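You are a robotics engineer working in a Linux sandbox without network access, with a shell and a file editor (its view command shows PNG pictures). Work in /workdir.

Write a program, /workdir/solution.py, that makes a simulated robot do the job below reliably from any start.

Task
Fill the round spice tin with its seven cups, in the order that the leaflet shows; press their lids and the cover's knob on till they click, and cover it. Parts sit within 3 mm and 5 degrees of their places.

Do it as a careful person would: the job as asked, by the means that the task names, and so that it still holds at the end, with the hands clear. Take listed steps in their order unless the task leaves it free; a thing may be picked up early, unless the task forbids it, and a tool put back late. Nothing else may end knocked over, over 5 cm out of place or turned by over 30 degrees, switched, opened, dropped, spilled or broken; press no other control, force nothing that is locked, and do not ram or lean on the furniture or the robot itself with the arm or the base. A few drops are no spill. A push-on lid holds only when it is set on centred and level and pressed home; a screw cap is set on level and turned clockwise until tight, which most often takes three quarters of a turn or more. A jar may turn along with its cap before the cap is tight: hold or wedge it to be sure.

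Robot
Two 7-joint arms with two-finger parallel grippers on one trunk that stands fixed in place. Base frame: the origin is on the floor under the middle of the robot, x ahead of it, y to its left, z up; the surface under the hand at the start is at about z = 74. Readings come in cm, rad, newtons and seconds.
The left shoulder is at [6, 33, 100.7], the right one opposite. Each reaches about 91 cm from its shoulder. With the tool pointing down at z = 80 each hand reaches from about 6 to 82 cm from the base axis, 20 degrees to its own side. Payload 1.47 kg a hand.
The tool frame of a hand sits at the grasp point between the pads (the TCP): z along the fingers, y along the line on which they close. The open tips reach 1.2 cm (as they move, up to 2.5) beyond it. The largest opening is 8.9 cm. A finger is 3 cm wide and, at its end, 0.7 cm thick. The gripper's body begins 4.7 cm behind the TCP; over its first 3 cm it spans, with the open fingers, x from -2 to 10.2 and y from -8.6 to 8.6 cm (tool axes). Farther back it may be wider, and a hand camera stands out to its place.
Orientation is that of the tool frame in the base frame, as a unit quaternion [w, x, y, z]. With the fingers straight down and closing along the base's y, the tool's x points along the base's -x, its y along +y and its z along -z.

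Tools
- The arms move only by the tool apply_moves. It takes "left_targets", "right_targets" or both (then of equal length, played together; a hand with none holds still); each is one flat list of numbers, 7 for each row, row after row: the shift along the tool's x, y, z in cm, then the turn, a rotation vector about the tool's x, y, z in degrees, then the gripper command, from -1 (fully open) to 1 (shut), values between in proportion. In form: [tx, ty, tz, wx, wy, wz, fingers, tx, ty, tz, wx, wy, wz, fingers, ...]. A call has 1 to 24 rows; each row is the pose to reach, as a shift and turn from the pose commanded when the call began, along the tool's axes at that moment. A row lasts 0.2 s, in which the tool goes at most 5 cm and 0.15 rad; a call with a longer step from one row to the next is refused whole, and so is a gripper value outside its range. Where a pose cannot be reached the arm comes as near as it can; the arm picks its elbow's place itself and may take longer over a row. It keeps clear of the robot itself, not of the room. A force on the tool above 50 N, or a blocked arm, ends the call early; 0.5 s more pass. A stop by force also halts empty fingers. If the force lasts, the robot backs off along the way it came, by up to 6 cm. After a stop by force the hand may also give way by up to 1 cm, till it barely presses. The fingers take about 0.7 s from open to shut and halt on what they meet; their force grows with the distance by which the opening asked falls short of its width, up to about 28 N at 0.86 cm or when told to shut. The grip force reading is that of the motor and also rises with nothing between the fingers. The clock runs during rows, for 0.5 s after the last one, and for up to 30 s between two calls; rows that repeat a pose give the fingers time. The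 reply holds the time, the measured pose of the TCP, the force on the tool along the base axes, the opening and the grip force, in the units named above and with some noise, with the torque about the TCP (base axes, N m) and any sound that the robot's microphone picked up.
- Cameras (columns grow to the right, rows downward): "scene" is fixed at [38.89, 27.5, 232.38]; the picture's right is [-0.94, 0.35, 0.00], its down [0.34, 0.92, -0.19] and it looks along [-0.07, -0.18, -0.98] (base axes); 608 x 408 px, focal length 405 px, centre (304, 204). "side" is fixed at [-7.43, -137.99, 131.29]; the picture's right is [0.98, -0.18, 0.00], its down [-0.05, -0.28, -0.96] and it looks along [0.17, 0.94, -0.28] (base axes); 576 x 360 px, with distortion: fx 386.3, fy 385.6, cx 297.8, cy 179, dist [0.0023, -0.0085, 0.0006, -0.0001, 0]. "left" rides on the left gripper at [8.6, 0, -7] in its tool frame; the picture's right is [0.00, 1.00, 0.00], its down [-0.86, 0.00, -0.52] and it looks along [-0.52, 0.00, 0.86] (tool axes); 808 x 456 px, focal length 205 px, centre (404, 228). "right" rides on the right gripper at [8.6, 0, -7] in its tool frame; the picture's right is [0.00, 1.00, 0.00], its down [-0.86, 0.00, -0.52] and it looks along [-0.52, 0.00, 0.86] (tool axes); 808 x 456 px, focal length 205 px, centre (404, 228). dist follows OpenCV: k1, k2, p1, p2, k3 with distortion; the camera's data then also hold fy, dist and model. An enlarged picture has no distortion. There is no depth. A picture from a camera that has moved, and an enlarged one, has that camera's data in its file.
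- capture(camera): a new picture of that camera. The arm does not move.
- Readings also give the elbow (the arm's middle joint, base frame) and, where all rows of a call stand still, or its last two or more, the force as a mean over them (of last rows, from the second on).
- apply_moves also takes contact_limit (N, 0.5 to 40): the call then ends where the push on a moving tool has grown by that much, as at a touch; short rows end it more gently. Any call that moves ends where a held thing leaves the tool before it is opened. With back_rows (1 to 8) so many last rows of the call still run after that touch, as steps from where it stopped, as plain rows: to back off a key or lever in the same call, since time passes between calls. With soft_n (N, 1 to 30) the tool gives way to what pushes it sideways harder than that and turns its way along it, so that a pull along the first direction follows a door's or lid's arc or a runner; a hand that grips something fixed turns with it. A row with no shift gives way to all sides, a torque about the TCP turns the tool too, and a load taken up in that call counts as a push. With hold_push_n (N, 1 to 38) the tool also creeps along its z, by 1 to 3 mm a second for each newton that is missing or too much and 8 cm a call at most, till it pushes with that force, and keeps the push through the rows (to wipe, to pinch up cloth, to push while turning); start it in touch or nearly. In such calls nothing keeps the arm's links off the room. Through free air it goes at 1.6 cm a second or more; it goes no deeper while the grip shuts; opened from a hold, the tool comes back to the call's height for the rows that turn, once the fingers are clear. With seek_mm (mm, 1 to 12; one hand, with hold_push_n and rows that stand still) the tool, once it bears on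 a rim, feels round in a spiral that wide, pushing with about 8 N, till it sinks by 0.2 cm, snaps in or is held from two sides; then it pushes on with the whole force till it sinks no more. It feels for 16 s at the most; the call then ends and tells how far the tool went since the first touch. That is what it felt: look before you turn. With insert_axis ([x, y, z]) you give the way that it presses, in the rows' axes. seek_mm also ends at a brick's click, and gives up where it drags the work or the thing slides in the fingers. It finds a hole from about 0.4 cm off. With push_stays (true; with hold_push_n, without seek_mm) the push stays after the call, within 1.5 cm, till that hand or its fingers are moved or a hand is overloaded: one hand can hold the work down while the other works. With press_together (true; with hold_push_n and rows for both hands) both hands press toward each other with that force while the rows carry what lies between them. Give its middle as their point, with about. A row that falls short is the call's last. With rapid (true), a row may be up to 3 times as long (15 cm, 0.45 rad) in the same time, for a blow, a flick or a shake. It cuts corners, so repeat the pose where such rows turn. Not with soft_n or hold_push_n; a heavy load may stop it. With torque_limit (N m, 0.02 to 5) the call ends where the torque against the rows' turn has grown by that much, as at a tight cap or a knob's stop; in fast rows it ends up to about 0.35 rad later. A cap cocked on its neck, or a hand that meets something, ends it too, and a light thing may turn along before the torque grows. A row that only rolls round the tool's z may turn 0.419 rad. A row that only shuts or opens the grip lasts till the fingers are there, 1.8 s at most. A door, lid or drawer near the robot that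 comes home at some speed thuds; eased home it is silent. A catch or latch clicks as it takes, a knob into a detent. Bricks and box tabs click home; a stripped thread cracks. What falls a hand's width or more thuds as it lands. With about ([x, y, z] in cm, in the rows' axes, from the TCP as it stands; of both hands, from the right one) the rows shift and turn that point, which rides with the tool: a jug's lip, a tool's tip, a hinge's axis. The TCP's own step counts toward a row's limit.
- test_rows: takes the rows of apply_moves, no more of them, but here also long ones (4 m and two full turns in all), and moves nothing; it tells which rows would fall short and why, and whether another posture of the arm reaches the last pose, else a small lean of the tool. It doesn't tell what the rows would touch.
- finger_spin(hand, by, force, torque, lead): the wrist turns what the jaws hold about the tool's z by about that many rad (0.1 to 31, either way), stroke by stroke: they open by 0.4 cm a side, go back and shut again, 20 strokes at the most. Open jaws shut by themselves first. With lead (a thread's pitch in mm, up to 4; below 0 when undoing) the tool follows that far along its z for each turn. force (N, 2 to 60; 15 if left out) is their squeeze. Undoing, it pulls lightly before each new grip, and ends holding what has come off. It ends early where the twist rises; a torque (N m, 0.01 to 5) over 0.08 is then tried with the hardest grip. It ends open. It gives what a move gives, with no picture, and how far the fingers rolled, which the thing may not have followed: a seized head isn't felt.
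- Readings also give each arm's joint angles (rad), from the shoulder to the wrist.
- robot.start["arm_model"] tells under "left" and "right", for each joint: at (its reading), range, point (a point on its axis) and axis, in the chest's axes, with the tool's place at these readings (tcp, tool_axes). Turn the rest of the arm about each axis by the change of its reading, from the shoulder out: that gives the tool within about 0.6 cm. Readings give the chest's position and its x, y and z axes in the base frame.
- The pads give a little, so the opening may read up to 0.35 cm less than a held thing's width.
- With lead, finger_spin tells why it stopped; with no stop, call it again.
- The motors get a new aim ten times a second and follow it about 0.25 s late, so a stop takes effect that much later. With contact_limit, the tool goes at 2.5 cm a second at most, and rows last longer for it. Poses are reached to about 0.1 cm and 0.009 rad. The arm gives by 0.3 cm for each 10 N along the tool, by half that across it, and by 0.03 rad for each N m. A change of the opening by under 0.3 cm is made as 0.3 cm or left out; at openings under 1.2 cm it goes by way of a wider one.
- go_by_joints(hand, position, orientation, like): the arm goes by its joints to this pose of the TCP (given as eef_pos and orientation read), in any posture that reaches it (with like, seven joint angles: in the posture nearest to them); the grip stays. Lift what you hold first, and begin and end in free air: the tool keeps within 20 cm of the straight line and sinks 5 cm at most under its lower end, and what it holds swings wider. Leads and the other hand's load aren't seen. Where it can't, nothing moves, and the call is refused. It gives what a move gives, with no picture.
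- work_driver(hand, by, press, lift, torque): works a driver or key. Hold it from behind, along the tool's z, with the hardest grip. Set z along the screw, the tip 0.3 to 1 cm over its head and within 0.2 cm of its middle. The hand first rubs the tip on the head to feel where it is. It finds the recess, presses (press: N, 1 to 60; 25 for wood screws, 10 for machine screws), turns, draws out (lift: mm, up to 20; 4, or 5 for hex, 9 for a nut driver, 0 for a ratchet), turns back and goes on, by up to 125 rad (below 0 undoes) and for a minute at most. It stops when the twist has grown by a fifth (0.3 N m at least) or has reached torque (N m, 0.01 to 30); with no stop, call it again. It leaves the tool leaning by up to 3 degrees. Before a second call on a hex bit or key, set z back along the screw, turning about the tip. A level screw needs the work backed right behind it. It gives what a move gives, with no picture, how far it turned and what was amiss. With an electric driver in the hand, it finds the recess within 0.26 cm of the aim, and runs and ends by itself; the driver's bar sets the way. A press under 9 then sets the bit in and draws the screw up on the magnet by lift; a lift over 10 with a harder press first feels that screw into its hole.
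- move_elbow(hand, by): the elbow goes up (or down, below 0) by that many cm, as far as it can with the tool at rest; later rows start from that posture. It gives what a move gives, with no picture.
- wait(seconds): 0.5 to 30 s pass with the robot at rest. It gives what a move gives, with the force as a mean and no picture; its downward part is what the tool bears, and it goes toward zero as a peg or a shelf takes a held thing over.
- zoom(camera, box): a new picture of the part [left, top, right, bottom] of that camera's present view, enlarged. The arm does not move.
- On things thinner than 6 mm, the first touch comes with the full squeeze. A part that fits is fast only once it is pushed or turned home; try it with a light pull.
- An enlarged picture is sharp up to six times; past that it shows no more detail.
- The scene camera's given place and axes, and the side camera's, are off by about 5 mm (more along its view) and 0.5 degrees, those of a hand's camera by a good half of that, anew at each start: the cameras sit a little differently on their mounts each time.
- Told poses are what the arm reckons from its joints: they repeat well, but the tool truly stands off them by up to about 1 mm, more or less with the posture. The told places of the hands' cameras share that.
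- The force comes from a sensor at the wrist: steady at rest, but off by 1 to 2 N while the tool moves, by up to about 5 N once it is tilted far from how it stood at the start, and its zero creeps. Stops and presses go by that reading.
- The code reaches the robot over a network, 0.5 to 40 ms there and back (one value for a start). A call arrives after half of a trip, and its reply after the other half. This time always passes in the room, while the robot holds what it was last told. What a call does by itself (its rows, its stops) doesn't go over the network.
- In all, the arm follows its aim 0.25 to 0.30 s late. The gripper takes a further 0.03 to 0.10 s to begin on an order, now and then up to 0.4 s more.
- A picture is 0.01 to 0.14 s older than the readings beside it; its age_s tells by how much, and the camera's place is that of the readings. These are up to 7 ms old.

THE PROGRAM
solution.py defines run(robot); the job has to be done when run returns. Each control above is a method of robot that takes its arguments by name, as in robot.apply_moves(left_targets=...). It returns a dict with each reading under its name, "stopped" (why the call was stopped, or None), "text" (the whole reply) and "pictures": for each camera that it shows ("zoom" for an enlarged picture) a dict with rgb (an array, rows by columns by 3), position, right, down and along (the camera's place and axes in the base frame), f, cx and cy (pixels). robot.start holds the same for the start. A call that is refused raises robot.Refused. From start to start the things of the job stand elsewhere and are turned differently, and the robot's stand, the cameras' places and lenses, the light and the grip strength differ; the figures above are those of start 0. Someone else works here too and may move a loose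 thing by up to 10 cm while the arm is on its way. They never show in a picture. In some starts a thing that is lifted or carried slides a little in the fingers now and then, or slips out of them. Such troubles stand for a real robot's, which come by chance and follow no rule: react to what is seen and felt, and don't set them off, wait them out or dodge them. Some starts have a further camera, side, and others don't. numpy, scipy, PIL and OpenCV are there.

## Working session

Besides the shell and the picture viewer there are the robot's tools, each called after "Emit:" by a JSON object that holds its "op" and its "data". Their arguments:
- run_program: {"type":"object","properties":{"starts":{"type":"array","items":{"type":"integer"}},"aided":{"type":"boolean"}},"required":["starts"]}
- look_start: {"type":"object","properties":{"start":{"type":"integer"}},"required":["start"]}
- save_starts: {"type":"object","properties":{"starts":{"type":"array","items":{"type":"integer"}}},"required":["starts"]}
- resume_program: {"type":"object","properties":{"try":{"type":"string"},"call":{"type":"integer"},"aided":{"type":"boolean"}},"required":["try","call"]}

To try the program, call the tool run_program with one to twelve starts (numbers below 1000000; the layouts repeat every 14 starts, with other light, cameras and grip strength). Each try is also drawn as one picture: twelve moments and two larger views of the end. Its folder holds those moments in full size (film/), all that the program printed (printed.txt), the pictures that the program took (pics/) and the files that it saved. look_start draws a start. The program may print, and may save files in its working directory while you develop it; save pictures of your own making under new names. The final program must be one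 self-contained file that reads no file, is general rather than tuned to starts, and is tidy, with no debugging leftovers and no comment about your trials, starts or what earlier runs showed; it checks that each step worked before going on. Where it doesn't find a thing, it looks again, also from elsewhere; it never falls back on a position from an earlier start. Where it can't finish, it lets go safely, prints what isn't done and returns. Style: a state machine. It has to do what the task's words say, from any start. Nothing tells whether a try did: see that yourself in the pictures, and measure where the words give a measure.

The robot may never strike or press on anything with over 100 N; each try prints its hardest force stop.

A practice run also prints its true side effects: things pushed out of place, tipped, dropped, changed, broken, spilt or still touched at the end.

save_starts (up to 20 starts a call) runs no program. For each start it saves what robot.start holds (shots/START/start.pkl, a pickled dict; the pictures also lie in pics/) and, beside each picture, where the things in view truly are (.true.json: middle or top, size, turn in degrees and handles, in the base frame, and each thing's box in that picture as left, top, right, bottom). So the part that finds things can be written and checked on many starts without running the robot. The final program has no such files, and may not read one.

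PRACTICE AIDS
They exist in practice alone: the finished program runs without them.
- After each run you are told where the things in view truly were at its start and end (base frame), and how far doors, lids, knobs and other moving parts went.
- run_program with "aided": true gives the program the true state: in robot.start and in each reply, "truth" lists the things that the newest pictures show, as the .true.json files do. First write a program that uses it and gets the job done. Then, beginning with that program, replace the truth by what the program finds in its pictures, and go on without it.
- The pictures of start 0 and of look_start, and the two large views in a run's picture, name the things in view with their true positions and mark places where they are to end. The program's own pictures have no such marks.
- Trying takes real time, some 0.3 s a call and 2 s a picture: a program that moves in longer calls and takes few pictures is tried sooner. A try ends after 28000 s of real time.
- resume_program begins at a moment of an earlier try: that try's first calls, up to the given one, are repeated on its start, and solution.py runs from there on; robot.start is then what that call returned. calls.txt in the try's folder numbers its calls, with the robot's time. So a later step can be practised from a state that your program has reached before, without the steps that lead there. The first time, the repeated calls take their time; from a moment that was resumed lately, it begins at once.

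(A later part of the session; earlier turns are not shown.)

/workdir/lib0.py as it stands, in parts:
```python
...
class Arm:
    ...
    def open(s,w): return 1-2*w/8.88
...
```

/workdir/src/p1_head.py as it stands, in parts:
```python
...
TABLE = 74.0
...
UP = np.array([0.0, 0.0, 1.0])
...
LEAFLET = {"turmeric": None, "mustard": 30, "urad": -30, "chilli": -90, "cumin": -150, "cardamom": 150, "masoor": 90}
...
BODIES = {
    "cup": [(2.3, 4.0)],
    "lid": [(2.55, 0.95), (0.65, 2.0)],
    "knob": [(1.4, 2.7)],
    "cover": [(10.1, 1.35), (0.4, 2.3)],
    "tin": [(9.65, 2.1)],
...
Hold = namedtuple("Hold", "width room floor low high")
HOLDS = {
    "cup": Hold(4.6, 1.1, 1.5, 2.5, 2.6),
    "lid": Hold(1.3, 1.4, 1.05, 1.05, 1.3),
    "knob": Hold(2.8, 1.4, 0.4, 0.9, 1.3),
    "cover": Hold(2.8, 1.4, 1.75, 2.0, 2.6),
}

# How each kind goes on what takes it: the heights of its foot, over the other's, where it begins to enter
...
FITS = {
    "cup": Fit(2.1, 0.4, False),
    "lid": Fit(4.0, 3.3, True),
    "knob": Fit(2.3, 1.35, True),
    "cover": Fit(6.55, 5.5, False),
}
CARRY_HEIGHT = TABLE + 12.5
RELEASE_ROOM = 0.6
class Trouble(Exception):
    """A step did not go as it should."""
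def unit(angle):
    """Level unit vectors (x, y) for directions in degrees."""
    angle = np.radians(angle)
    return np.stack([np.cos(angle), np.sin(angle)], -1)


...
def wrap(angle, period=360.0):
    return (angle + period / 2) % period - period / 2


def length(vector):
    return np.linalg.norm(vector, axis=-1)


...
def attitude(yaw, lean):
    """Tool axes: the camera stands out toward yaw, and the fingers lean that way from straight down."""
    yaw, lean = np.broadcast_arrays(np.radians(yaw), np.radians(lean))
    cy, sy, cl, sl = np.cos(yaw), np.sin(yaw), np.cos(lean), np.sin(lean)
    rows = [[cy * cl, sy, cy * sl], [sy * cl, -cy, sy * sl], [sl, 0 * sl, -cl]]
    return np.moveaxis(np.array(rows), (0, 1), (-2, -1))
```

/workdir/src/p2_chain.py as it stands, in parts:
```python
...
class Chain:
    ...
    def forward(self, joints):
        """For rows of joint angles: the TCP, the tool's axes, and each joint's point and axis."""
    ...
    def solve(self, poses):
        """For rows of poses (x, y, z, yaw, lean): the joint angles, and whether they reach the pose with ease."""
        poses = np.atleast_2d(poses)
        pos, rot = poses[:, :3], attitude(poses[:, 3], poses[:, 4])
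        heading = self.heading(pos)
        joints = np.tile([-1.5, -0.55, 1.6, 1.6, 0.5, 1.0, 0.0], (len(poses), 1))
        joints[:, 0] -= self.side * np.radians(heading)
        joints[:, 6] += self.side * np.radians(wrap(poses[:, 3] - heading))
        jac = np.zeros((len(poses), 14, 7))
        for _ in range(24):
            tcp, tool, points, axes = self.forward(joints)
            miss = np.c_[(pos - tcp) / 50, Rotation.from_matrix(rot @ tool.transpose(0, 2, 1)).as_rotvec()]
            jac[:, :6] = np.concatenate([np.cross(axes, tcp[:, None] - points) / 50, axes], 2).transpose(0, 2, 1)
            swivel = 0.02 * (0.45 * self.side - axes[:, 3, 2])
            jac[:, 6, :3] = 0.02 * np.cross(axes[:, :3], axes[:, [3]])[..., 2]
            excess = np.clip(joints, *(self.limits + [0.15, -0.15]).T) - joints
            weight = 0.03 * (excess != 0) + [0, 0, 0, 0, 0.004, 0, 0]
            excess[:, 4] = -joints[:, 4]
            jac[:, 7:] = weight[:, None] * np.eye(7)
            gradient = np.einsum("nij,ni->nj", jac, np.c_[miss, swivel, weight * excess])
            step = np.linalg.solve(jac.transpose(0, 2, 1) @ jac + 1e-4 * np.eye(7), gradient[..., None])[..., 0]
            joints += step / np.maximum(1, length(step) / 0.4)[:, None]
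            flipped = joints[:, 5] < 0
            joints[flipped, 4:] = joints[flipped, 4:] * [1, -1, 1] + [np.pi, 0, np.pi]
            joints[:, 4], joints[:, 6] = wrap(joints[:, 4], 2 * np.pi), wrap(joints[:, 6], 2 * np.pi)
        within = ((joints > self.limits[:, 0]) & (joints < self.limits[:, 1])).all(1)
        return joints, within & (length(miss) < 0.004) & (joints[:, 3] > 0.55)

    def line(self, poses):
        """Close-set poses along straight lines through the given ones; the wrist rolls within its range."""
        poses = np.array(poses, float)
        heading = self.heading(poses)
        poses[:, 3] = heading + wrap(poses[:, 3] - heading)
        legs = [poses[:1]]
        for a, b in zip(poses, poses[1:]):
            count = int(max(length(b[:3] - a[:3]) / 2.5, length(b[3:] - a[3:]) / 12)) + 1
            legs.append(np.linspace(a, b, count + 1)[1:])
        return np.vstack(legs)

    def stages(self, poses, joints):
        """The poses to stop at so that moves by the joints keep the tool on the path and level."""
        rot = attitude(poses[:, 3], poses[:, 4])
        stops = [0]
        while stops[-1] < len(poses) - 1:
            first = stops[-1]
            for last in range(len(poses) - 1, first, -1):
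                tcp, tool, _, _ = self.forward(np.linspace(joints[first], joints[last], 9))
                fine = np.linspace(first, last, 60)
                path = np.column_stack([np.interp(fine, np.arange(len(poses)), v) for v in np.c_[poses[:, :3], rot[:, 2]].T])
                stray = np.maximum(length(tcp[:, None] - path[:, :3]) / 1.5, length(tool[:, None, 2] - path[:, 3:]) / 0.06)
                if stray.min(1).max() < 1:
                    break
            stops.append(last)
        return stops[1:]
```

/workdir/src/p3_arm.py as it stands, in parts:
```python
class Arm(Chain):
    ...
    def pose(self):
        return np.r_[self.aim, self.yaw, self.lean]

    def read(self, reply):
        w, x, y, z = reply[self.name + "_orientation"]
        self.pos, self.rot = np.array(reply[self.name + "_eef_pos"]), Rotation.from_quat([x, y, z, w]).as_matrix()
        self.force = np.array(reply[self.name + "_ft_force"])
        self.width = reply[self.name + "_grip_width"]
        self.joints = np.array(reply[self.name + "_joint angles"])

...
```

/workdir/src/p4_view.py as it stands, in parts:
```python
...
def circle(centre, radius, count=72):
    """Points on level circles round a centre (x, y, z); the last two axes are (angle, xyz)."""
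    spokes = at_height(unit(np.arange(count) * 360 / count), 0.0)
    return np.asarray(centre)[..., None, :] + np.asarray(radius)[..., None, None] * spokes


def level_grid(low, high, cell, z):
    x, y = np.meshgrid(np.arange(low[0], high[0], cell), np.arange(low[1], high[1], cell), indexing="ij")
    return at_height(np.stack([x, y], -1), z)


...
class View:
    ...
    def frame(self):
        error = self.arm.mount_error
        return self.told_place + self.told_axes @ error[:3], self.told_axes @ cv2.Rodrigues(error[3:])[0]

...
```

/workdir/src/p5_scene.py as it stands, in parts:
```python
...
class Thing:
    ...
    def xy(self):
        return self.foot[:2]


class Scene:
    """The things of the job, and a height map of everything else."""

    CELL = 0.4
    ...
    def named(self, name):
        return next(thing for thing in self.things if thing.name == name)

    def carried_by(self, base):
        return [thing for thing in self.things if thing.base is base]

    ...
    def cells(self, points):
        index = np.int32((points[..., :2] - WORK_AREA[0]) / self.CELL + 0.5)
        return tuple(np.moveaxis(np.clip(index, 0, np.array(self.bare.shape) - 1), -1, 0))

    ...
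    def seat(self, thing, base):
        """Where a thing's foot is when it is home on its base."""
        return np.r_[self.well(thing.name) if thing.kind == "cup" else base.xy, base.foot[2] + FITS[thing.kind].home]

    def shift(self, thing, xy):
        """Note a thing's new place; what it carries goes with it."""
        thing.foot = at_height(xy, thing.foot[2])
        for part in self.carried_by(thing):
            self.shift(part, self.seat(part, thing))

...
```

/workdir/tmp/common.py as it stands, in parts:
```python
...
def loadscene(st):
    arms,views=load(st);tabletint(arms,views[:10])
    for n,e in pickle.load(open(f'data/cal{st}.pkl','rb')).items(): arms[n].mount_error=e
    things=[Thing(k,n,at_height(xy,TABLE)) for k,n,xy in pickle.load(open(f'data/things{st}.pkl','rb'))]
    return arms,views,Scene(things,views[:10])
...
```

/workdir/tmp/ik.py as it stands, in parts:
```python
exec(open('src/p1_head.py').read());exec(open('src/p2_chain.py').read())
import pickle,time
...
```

```bash
cd /workdir; python3 - <<'E'
def sub(f,a,b,n=1):
    s=open(f).read();assert s.count(a)>=1,(f,a);open(f,'w').write(s.replace(a,b))
sub('src/p2_chain.py',"(joints[:, 3] > 0.55)","(joints[:, 3] > 0.55) & (joints[:, 5] > 0.15)")
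s=open('src/p2_chain.py').read()
a=s.index('    def line(');b=s.index('    def stages(')
s=s[:a]+'''    def sweep(self, poses):
        """Close-set poses through the given ones, swinging round the shoulder; the wrist rolls within its range."""
        poses = np.array(poses, float)
        heading = self.heading(poses)
        polar = np.c_[heading, self.reach(poses), poses[:, 2], wrap(poses[:, 3] - heading), poses[:, 4]]
        legs = [polar[:1]]
        for a, b in zip(polar, polar[1:]):
            count = int(length((b - a) / [2.5, 2.5, 2.5, 10, 5])) + 1
            legs.append(np.linspace(a, b, count + 1)[1:])
        heading, reach, z, roll, lean = np.vstack(legs).T
        return np.c_[self.shoulder[:2] + reach[:, None] * unit(heading), z, heading + roll, lean]

'''+s[b:]
open('src/p2_chain.py','w').write(s)
E
cat > src/p6_plan.py <<'E'

# ---------------------------------------------------------------------------------------------
# Planning: which arm takes a thing, at what attitude, and along which way

LEANS = np.array([-32, -25, -18, -12, -6, 0, 6, 12, 18, 25, 32, 40, 48])
ROLLS = np.arange(-140, 141, 7)
DETOURS = ((7, 0), (0, 8), (14, 3), (7, 12), (22, 12))    # how far to draw in toward the shoulder, and to rise

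Transfer = namedtuple("Transfer", "arm pick place spot")    # two poses; spot is set if it only goes part of the way


def finger_tip(opening):
    """How far the finger tips reach beyond the TCP; they swing on links."""
    return np.sqrt(5.5 ** 2 - (opening / 2 - 0.89) ** 2) - 3.0


def gripper_balls(opening):
    """The gripper as balls in the tool's frame: rows of (x, y, z, radius)."""
    half, tip = opening / 2, finger_tip(opening)
    pad = [(x, half + y, tip - z, 0) for x in (-1.5, -0.75, 0, 0.75, 1.5) for y in (0, 0.7) for z in np.arange(0, 4, 0.65)]
    rib = [(x, half + 1.3, tip - z, 0) for x in (-0.75, 0, 0.75) for z in np.arange(0.8, 4, 0.65)]
    knuckle = [(0, half + y, tip - z, r) for y, z, r in ((1.0, 4.8, 1.5), (2.1, 6.3, 1.9), (3.2, 7.8, 2.1))]
    half_hand = np.array(pad + rib + knuckle + [(0, 3, -7.2, 2.7), (-1, 2, -10.5, 4.2)])
    camera_and_wrist = [(8.6, 0, -7, 2.1), (5.5, 0, -7, 1.8), (0, 0, -16, 5.5), (0, 0, -23, 6)]
    return np.vstack([half_hand, half_hand * [1, -1, 1, 1], camera_and_wrist])


def load_balls(thing, pose):
    """The underside of a thing, held in this pose, as balls in the tool's frame."""
    points = circle(thing.foot, BODIES[thing.kind][0][0] * np.array([0.6, 1]), 24).reshape(-1, 3)
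    return np.c_[(points - pose[:3]) @ attitude(*pose[3:]), np.zeros(len(points))]


def grasp_poses(hold, foot, yaw, lean):
    """The poses in which the gripper holds a thing whose foot is at this point."""
    yaw, lean = np.broadcast_arrays(np.atleast_1d(yaw), lean)
    slope = np.maximum(np.sin(np.radians(abs(lean))), 1e-6)
    height = np.clip(hold.floor + 1.5 * slope, hold.low, hold.high)
    along_tip = np.sign(lean) * np.minimum(0, (height - hold.floor) / slope - 1.5)
    rot = attitude(yaw, lean)
    pos = foot + height[:, None] * UP - along_tip[:, None] * rot[..., 0] - finger_tip(hold.width) * rot[..., 2]
    return np.c_[pos, yaw, lean]


def raised(poses, foot):
    """The poses straight above these, at the height at which things are carried."""
    return poses + np.r_[0, 0, CARRY_HEIGHT - foot[2], 0, 0]


def lookout(poses, foot):
    """The raised poses, shifted so that the camera sees past the fingers to what is below."""
    poses = raised(poses, foot)
    poses[..., :2] -= (1 + 0.13 * poses[..., 4:]) * unit(poses[..., 3])
    return poses


class Planner:
    def __init__(self, arms):
        self.arms, self.scene = arms, None

    def other(self, arm):
        return next(other for other in self.arms if other is not arm)

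    def clearance(self, arm, poses, joints, balls, ignore=()):
        """For each pose, the gap between the arm and the nearest obstacle or the resting arm."""
        points = poses[:, None, :3] + balls[:, :3] @ attitude(poses[:, 3], poses[:, 4]).transpose(0, 2, 1)
        _, _, places, axes = arm.forward(joints)
        points = np.concatenate([points, places[:, [5]] + np.array([[-5], [5]]) * axes[:, [5]]], 1)
        radii = np.r_[balls[:, 3], 4.5, 4.5]
        gap = (length(points[..., :2] - self.other(arm).rest_pose[:2]) - radii).min(1) - 13
        return np.minimum(gap, self.scene.clearance(points, radii, ignore)) if self.scene else gap

    def stances(self, arm, thing, foot, hold, room):
        """For each lean, the best pose in which an arm holds a thing at a place, and its merit (-inf for none)."""
        lean, roll = (grid.ravel() for grid in np.meshgrid(LEANS, ROLLS, indexing="ij"))
        poses = grasp_poses(hold, foot, arm.heading(foot) + roll, lean)
        merit = np.full(len(poses), -np.inf)
        tried = np.flatnonzero((arm.reach(poses) < 92) & (abs(roll * lean) < np.where(lean < 0, 4200, 2800)))
        balls, ignore = gripper_balls(hold.width + room), [thing, *self.scene.carried_by(thing)]
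        for stage, least in ((poses, 0.15), (lookout(poses, foot), 0.6), (raised(poses, foot), 0.6)):
            if len(tried):
                joints, reached = arm.solve(stage[tried])
                gap = self.clearance(arm, stage[tried], joints, balls, ignore)
                ease = -0.002 * abs(roll[tried]) - np.maximum([0.9, 0.5] - joints[:, [3, 5]], 0) @ [1, 2]
                if stage is poses:
                    merit[tried] = 2 * np.sqrt(np.clip(gap, 0, 1.5)) + ease
                good = reached & (gap > least)
                merit[tried[~good]], tried = -np.inf, tried[good]
        best = merit.reshape(len(LEANS), -1).argmax(1) + len(ROLLS) * np.arange(len(LEANS))
        return poses[best], merit[best] - 0.015 * abs(LEANS) - 0.2 * (LEANS < 0)

    def press_stance(self, thing):
        """The arm and the pose for pressing on a thing's top with shut fingers."""
        options = [(arm, *self.stances(arm, thing, thing.top, HOLDS["top"], 0)) for arm in self.arms]
        arm, poses, merit = max(options, key=lambda option: (option[2] - 0.03 * abs(LEANS)).max())
        if not np.isfinite(merit).any():
            raise Trouble(f"no clear way to press the {thing.name}")
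        return arm, poses[(merit - 0.03 * abs(LEANS)).argmax()]

    def transfer(self, thing, goal):
        """How to take a thing to its goal; if no arm can do that in one go, to a spot on the way."""
        hold = HOLDS[thing.kind]
        picks = {arm: self.stances(arm, thing, thing.foot, hold, hold.room) for arm in self.arms}
        places = {arm: self.stances(arm, thing, goal, hold, RELEASE_ROOM) for arm in self.arms}
        plan = self.best_pair(thing, goal, picks, places)
        if plan:
            return plan
        for spot in self.spots(thing, picks, places)[:8]:
            plan = self.best_pair(thing, spot, picks, {arm: self.stances(arm, thing, spot, hold, hold.room) for arm in picks})
            if plan:
                return plan._replace(spot=spot)
        raise Trouble(f"no clear way to move the {thing.name}")

    def best_pair(self, thing, goal, picks, places):
        """The best pick and place by one arm. The lean is the same for both, so the thing stays upright."""
        options = [(picks[arm][1][i] + places[arm][1][i], arm, picks[arm][0][i], places[arm][0][i])
                   for arm in picks for i in range(len(LEANS))]
        for merit, arm, pick, place in sorted(options, key=lambda option: -option[0]):
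            ends = raised(pick, thing.foot), lookout(place, goal)
            if np.isfinite(merit) and self.route(arm, *ends, HOLDS[thing.kind].width, thing, load_balls(thing, pick)) is not None:
                return Transfer(arm, pick, place, None)
        return None

    def spots(self, thing, picks, places):
        """Free spots of the table for a thing, the best first, given the stances in which each arm can bring
        it and take it on."""
        hold, radius = HOLDS[thing.kind], BODIES[thing.kind][0][0]
        spots = level_grid([30, -40], [84, 60], 2.5, TABLE).reshape(-1, 3)
        room = np.minimum(self.scene.bare[self.scene.cells(spots)] - 2,
                          self.scene.clearance(spots[:, None] + 0.5 * UP, np.zeros(1), [thing])) - radius
        spots, room = spots[room > 1.2], room[room > 1.2]
        brought, taken = np.zeros((2, len(spots)), bool)
        for arm in self.arms:
            for lean, brings, takes in zip(LEANS, np.isfinite(picks[arm][1]), np.isfinite(places[arm][1])):
                if brings or takes and 0 <= lean < 20:
                    poses = grasp_poses(hold, spots, arm.heading(spots) - 0.4 * arm.side * lean, lean)
                    reached = (arm.solve(raised(poses, spots[0]))[1] & (arm.reach(spots) > 34 + 0.5 * lean)
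                               & (arm.side * spots[:, 1] > -12))
                    brought, taken = brought | reached & brings, taken | reached & takes
        stretch = np.max([arm.reach(spots) for arm in self.arms], 0)
        merit = 100 * taken + 5 * np.minimum(room, 4) - 0.5 * np.maximum(stretch, 55) - 0.1 * length(spots - thing.foot)
        return spots[brought][np.argsort(-merit[brought])]

    def route(self, arm, start, goal, opening, held=None, load=None):
        """Close-set poses from a start to a goal, clear of everything, or None. A cup is kept upright."""
        ends = np.array([start, goal], float)
        balls = gripper_balls(opening) if held is None else np.vstack([gripper_balls(opening), load])
        ignore = [held, *self.scene.carried_by(held)] if held else []
        ways = [[]]
        for share in (1,) if held and held.kind in ("cup", "cover") else (1, 0.5):
            for back, up in DETOURS:
                vias = ends * [1, 1, 1, 1, share] + np.c_[-back * unit(arm.heading(ends)), [[up, 0, 0]] * 2]
                ways += [vias[:1], vias[1:], vias]
        for vias in ways:
            poses = arm.sweep([ends[0], *vias, ends[1]])
            joints, reached = arm.solve(poses)
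            if reached[3:].all() and (abs(np.diff(joints, axis=0)) < 0.9).all():
                gap = self.clearance(arm, poses, joints, balls, ignore)
                if gap.min() > min(1.2, gap[0], gap[-1]) - 0.1:
                    return poses
        return None
E
python3 - <<'E'
def sub(f,a,b,n=1):
    s=open(f).read();assert s.count(a)>=1,(f,a);open(f,'w').write(s.replace(a,b))
sub('/workdir/src/p1_head.py','''    "cover": Hold(2.8, 1.4, 1.75, 2.0, 2.6),
''','''    "cover": Hold(2.8, 1.4, 1.75, 2.0, 2.6),
    "top": Hold(0.0, 0.0, 0.0, 0.0, 0.1),
''')
sub('/workdir/src/p5_scene.py','''        return self.foot[:2]
''','''        return self.foot[:2]

    @property
    def top(self):
        return self.foot + BODIES[self.kind][-1][1] * UP
''')
E
cat > tmp/d7.py <<'E'
exec(open('tmp/common.py').read())
def setpose(a,p):
    a.aim,a.yaw,a.lean=np.array(p[:3],float),p[3],p[4]
for st in map(int,sys.argv[1:]):
    arms,views,sc=loadscene(st)
    pl=Planner(list(arms.values()));pl.scene=sc
    for a in pl.arms:setpose(a,a.rest_pose)
    lids=[t for t in sc.things if t.kind=='lid']
    steps=[(sc.named(s),sc.tin) for s in LEAFLET]+[(l,sc.named(s)) for l,s in zip(lids,LEAFLET)]+[(sc.named('knob'),sc.cover),(sc.cover,sc.tin)]
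    out=[];t0=time.time()
    def goto(a,p,w):
        s='';o=pl.other(a)
        if length(o.pose-o.rest_pose)>1:
            if pl.route(o,o.pose,o.rest_pose,4) is None: s+=' NOPARK'
            setpose(o,o.rest_pose)
        if pl.route(a,a.pose,p,w) is None: s+=' NOROUTE'
        setpose(a,p);return s
    for th,base in steps:
        s=th.name[:4]+str(th.xy.round().astype(int));hold=HOLDS[th.kind]
        for k in range(4):
            try: T=pl.transfer(th,sc.seat(th,base))
            except Trouble as e: s+=' FAIL';break
            a=T.arm;s+=f' {a.name[0]}{T.pick[4]:.0f}/{wrap(T.pick[3]-a.heading(T.pick)):.0f}/{wrap(T.place[3]-a.heading(T.place)):.0f}'
            goal=sc.seat(th,base) if T.spot is None else T.spot
            s+=goto(a,lookout(T.pick,th.foot),hold.width+hold.room);setpose(a,lookout(T.place,goal))
            th.foot=goal;sc.shift(th,goal)
            if T.spot is None: break
            s+=f'->{T.spot[:2].round()}'
        th.base=base;th.foot=sc.seat(th,base)
        if FITS[th.kind].clicks:
            try: a,p=pl.press_stance(th);s+=f' P{a.name[0]}{p[4]:.0f}'+goto(a,lookout(p,th.top),0)
            except Trouble: s+=' FAILPRESS'
        out.append(s)
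    print(st,round(time.time()-t0),'tin',sc.tin.xy.round(),' | '.join(out),flush=True)
E
cat > tmp/plan.sh <<'E'
export OMP_NUM_THREADS=1 OPENBLAS_NUM_THREADS=1; (python3 tmp/d7.py 0 1 2 3 4 5 6 > tmp/o1.txt 2>&1 &  python3 tmp/d7.py 7 8 9 10 11 12 13 > tmp/o2.txt 2>&1; wait); cat tmp/o1.txt tmp/o2.txt | python3 -c "
import sys,re
for l in sys.stdin:
    if '|' in l:
        p=l.strip().split(' | ');print(p[0][:20],' | '.join(x for x in p if re.search(r'->|NO|FAIL| P?[lr](-|[2-4]\d)',x)))
    else: print(l.rstrip()[:150])"
E
sh tmp/plan.sh
```

```text
0 47 tin [65.  2.] t maso[ 62 -30] r0/-42/0->[ 40. -10.] l0/0/-70 | lid[ 92 -24] r40/7/21 Pl0 | knob[ 76 -16] l40/21/-21 Pl0
1 47 tin [67. -1.] t maso[ 89 -38] r32/0/22->[48. -2.] l0/0/-63 | knob[ 87 -30] r48/36/22->[50.  0.] l6/0/0 Pl12
2 47 tin [59.  4.] t chil[ 91 -16] r40/0/14->[42.  8.] r0/0/49 | knob[ 89 -30] r40/21/14 Pl0
3 41 tin [58.  7.] t knob[ 43 -35] r40/29/14 Pl0
4 36 tin [64. 13.] t cumi[80  4] l25/7/-21->[40.  5.] r0/0/-21 | lid[78 -5] r25/0/0 Pl0 | lid[ 92 -24] r48/-28/21 Pl0
5 46 tin [60. 18.] t chil[ 83 -18] r18/0/21->[40. -8.] r0/0/42 | lid[62 58] l-18/-119/0 Pl0 | knob[77 10] l-18/-140/-42 Pl0
6 27 tin [62. 32.] t lid[80 18] l-18/-140/0 Pl0 | knob[87  8] l48/36/-14 Pl0
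7 39 tin [60. 10.] t lid[75 -5] l32/-21/-21 Pl0 | lid[58 49] l-12/-105/0 Pl0 | knob[ 87 -18] r32/21/22->[48. -2.] l0/14/0 Pl0
8 42 tin [59. 12.] t maso[ 31 -16] l-12/133/105 | knob[ 87 -22] r25/0/21->[48. -2.] l0/0/0 Pl0
9 30 tin [62. 14.] t lid[55 52] l-6/-119/0 Pl0
10 37 tin [63. 18.]  maso[ 81 -13] r18/0/21->[45.  5.] l0/0/98 | lid[58 56] l-12/-105/0 Pl0
11 39 tin [60.  8.]  lid[75  0] l32/-28/-21 Pl0 | knob[ 75 -17] l40/-14/-22 Pl0
12 47 tin [64. 10.]  maso[ 62 -21] r0/-21/0->[45. -5.] l0/0/-70 | lid[81 -7] r40/21/21 Pl0 | lid[ 91 -19] r48/21/21 Pl0 | knob[ 44 -25] l25/-43/-21 Pl0
13 32 tin [59. 20.]  lid[80 -5] r25/0/0 Pl0 | lid[56 61] l-25/-105/0 Pl0
```

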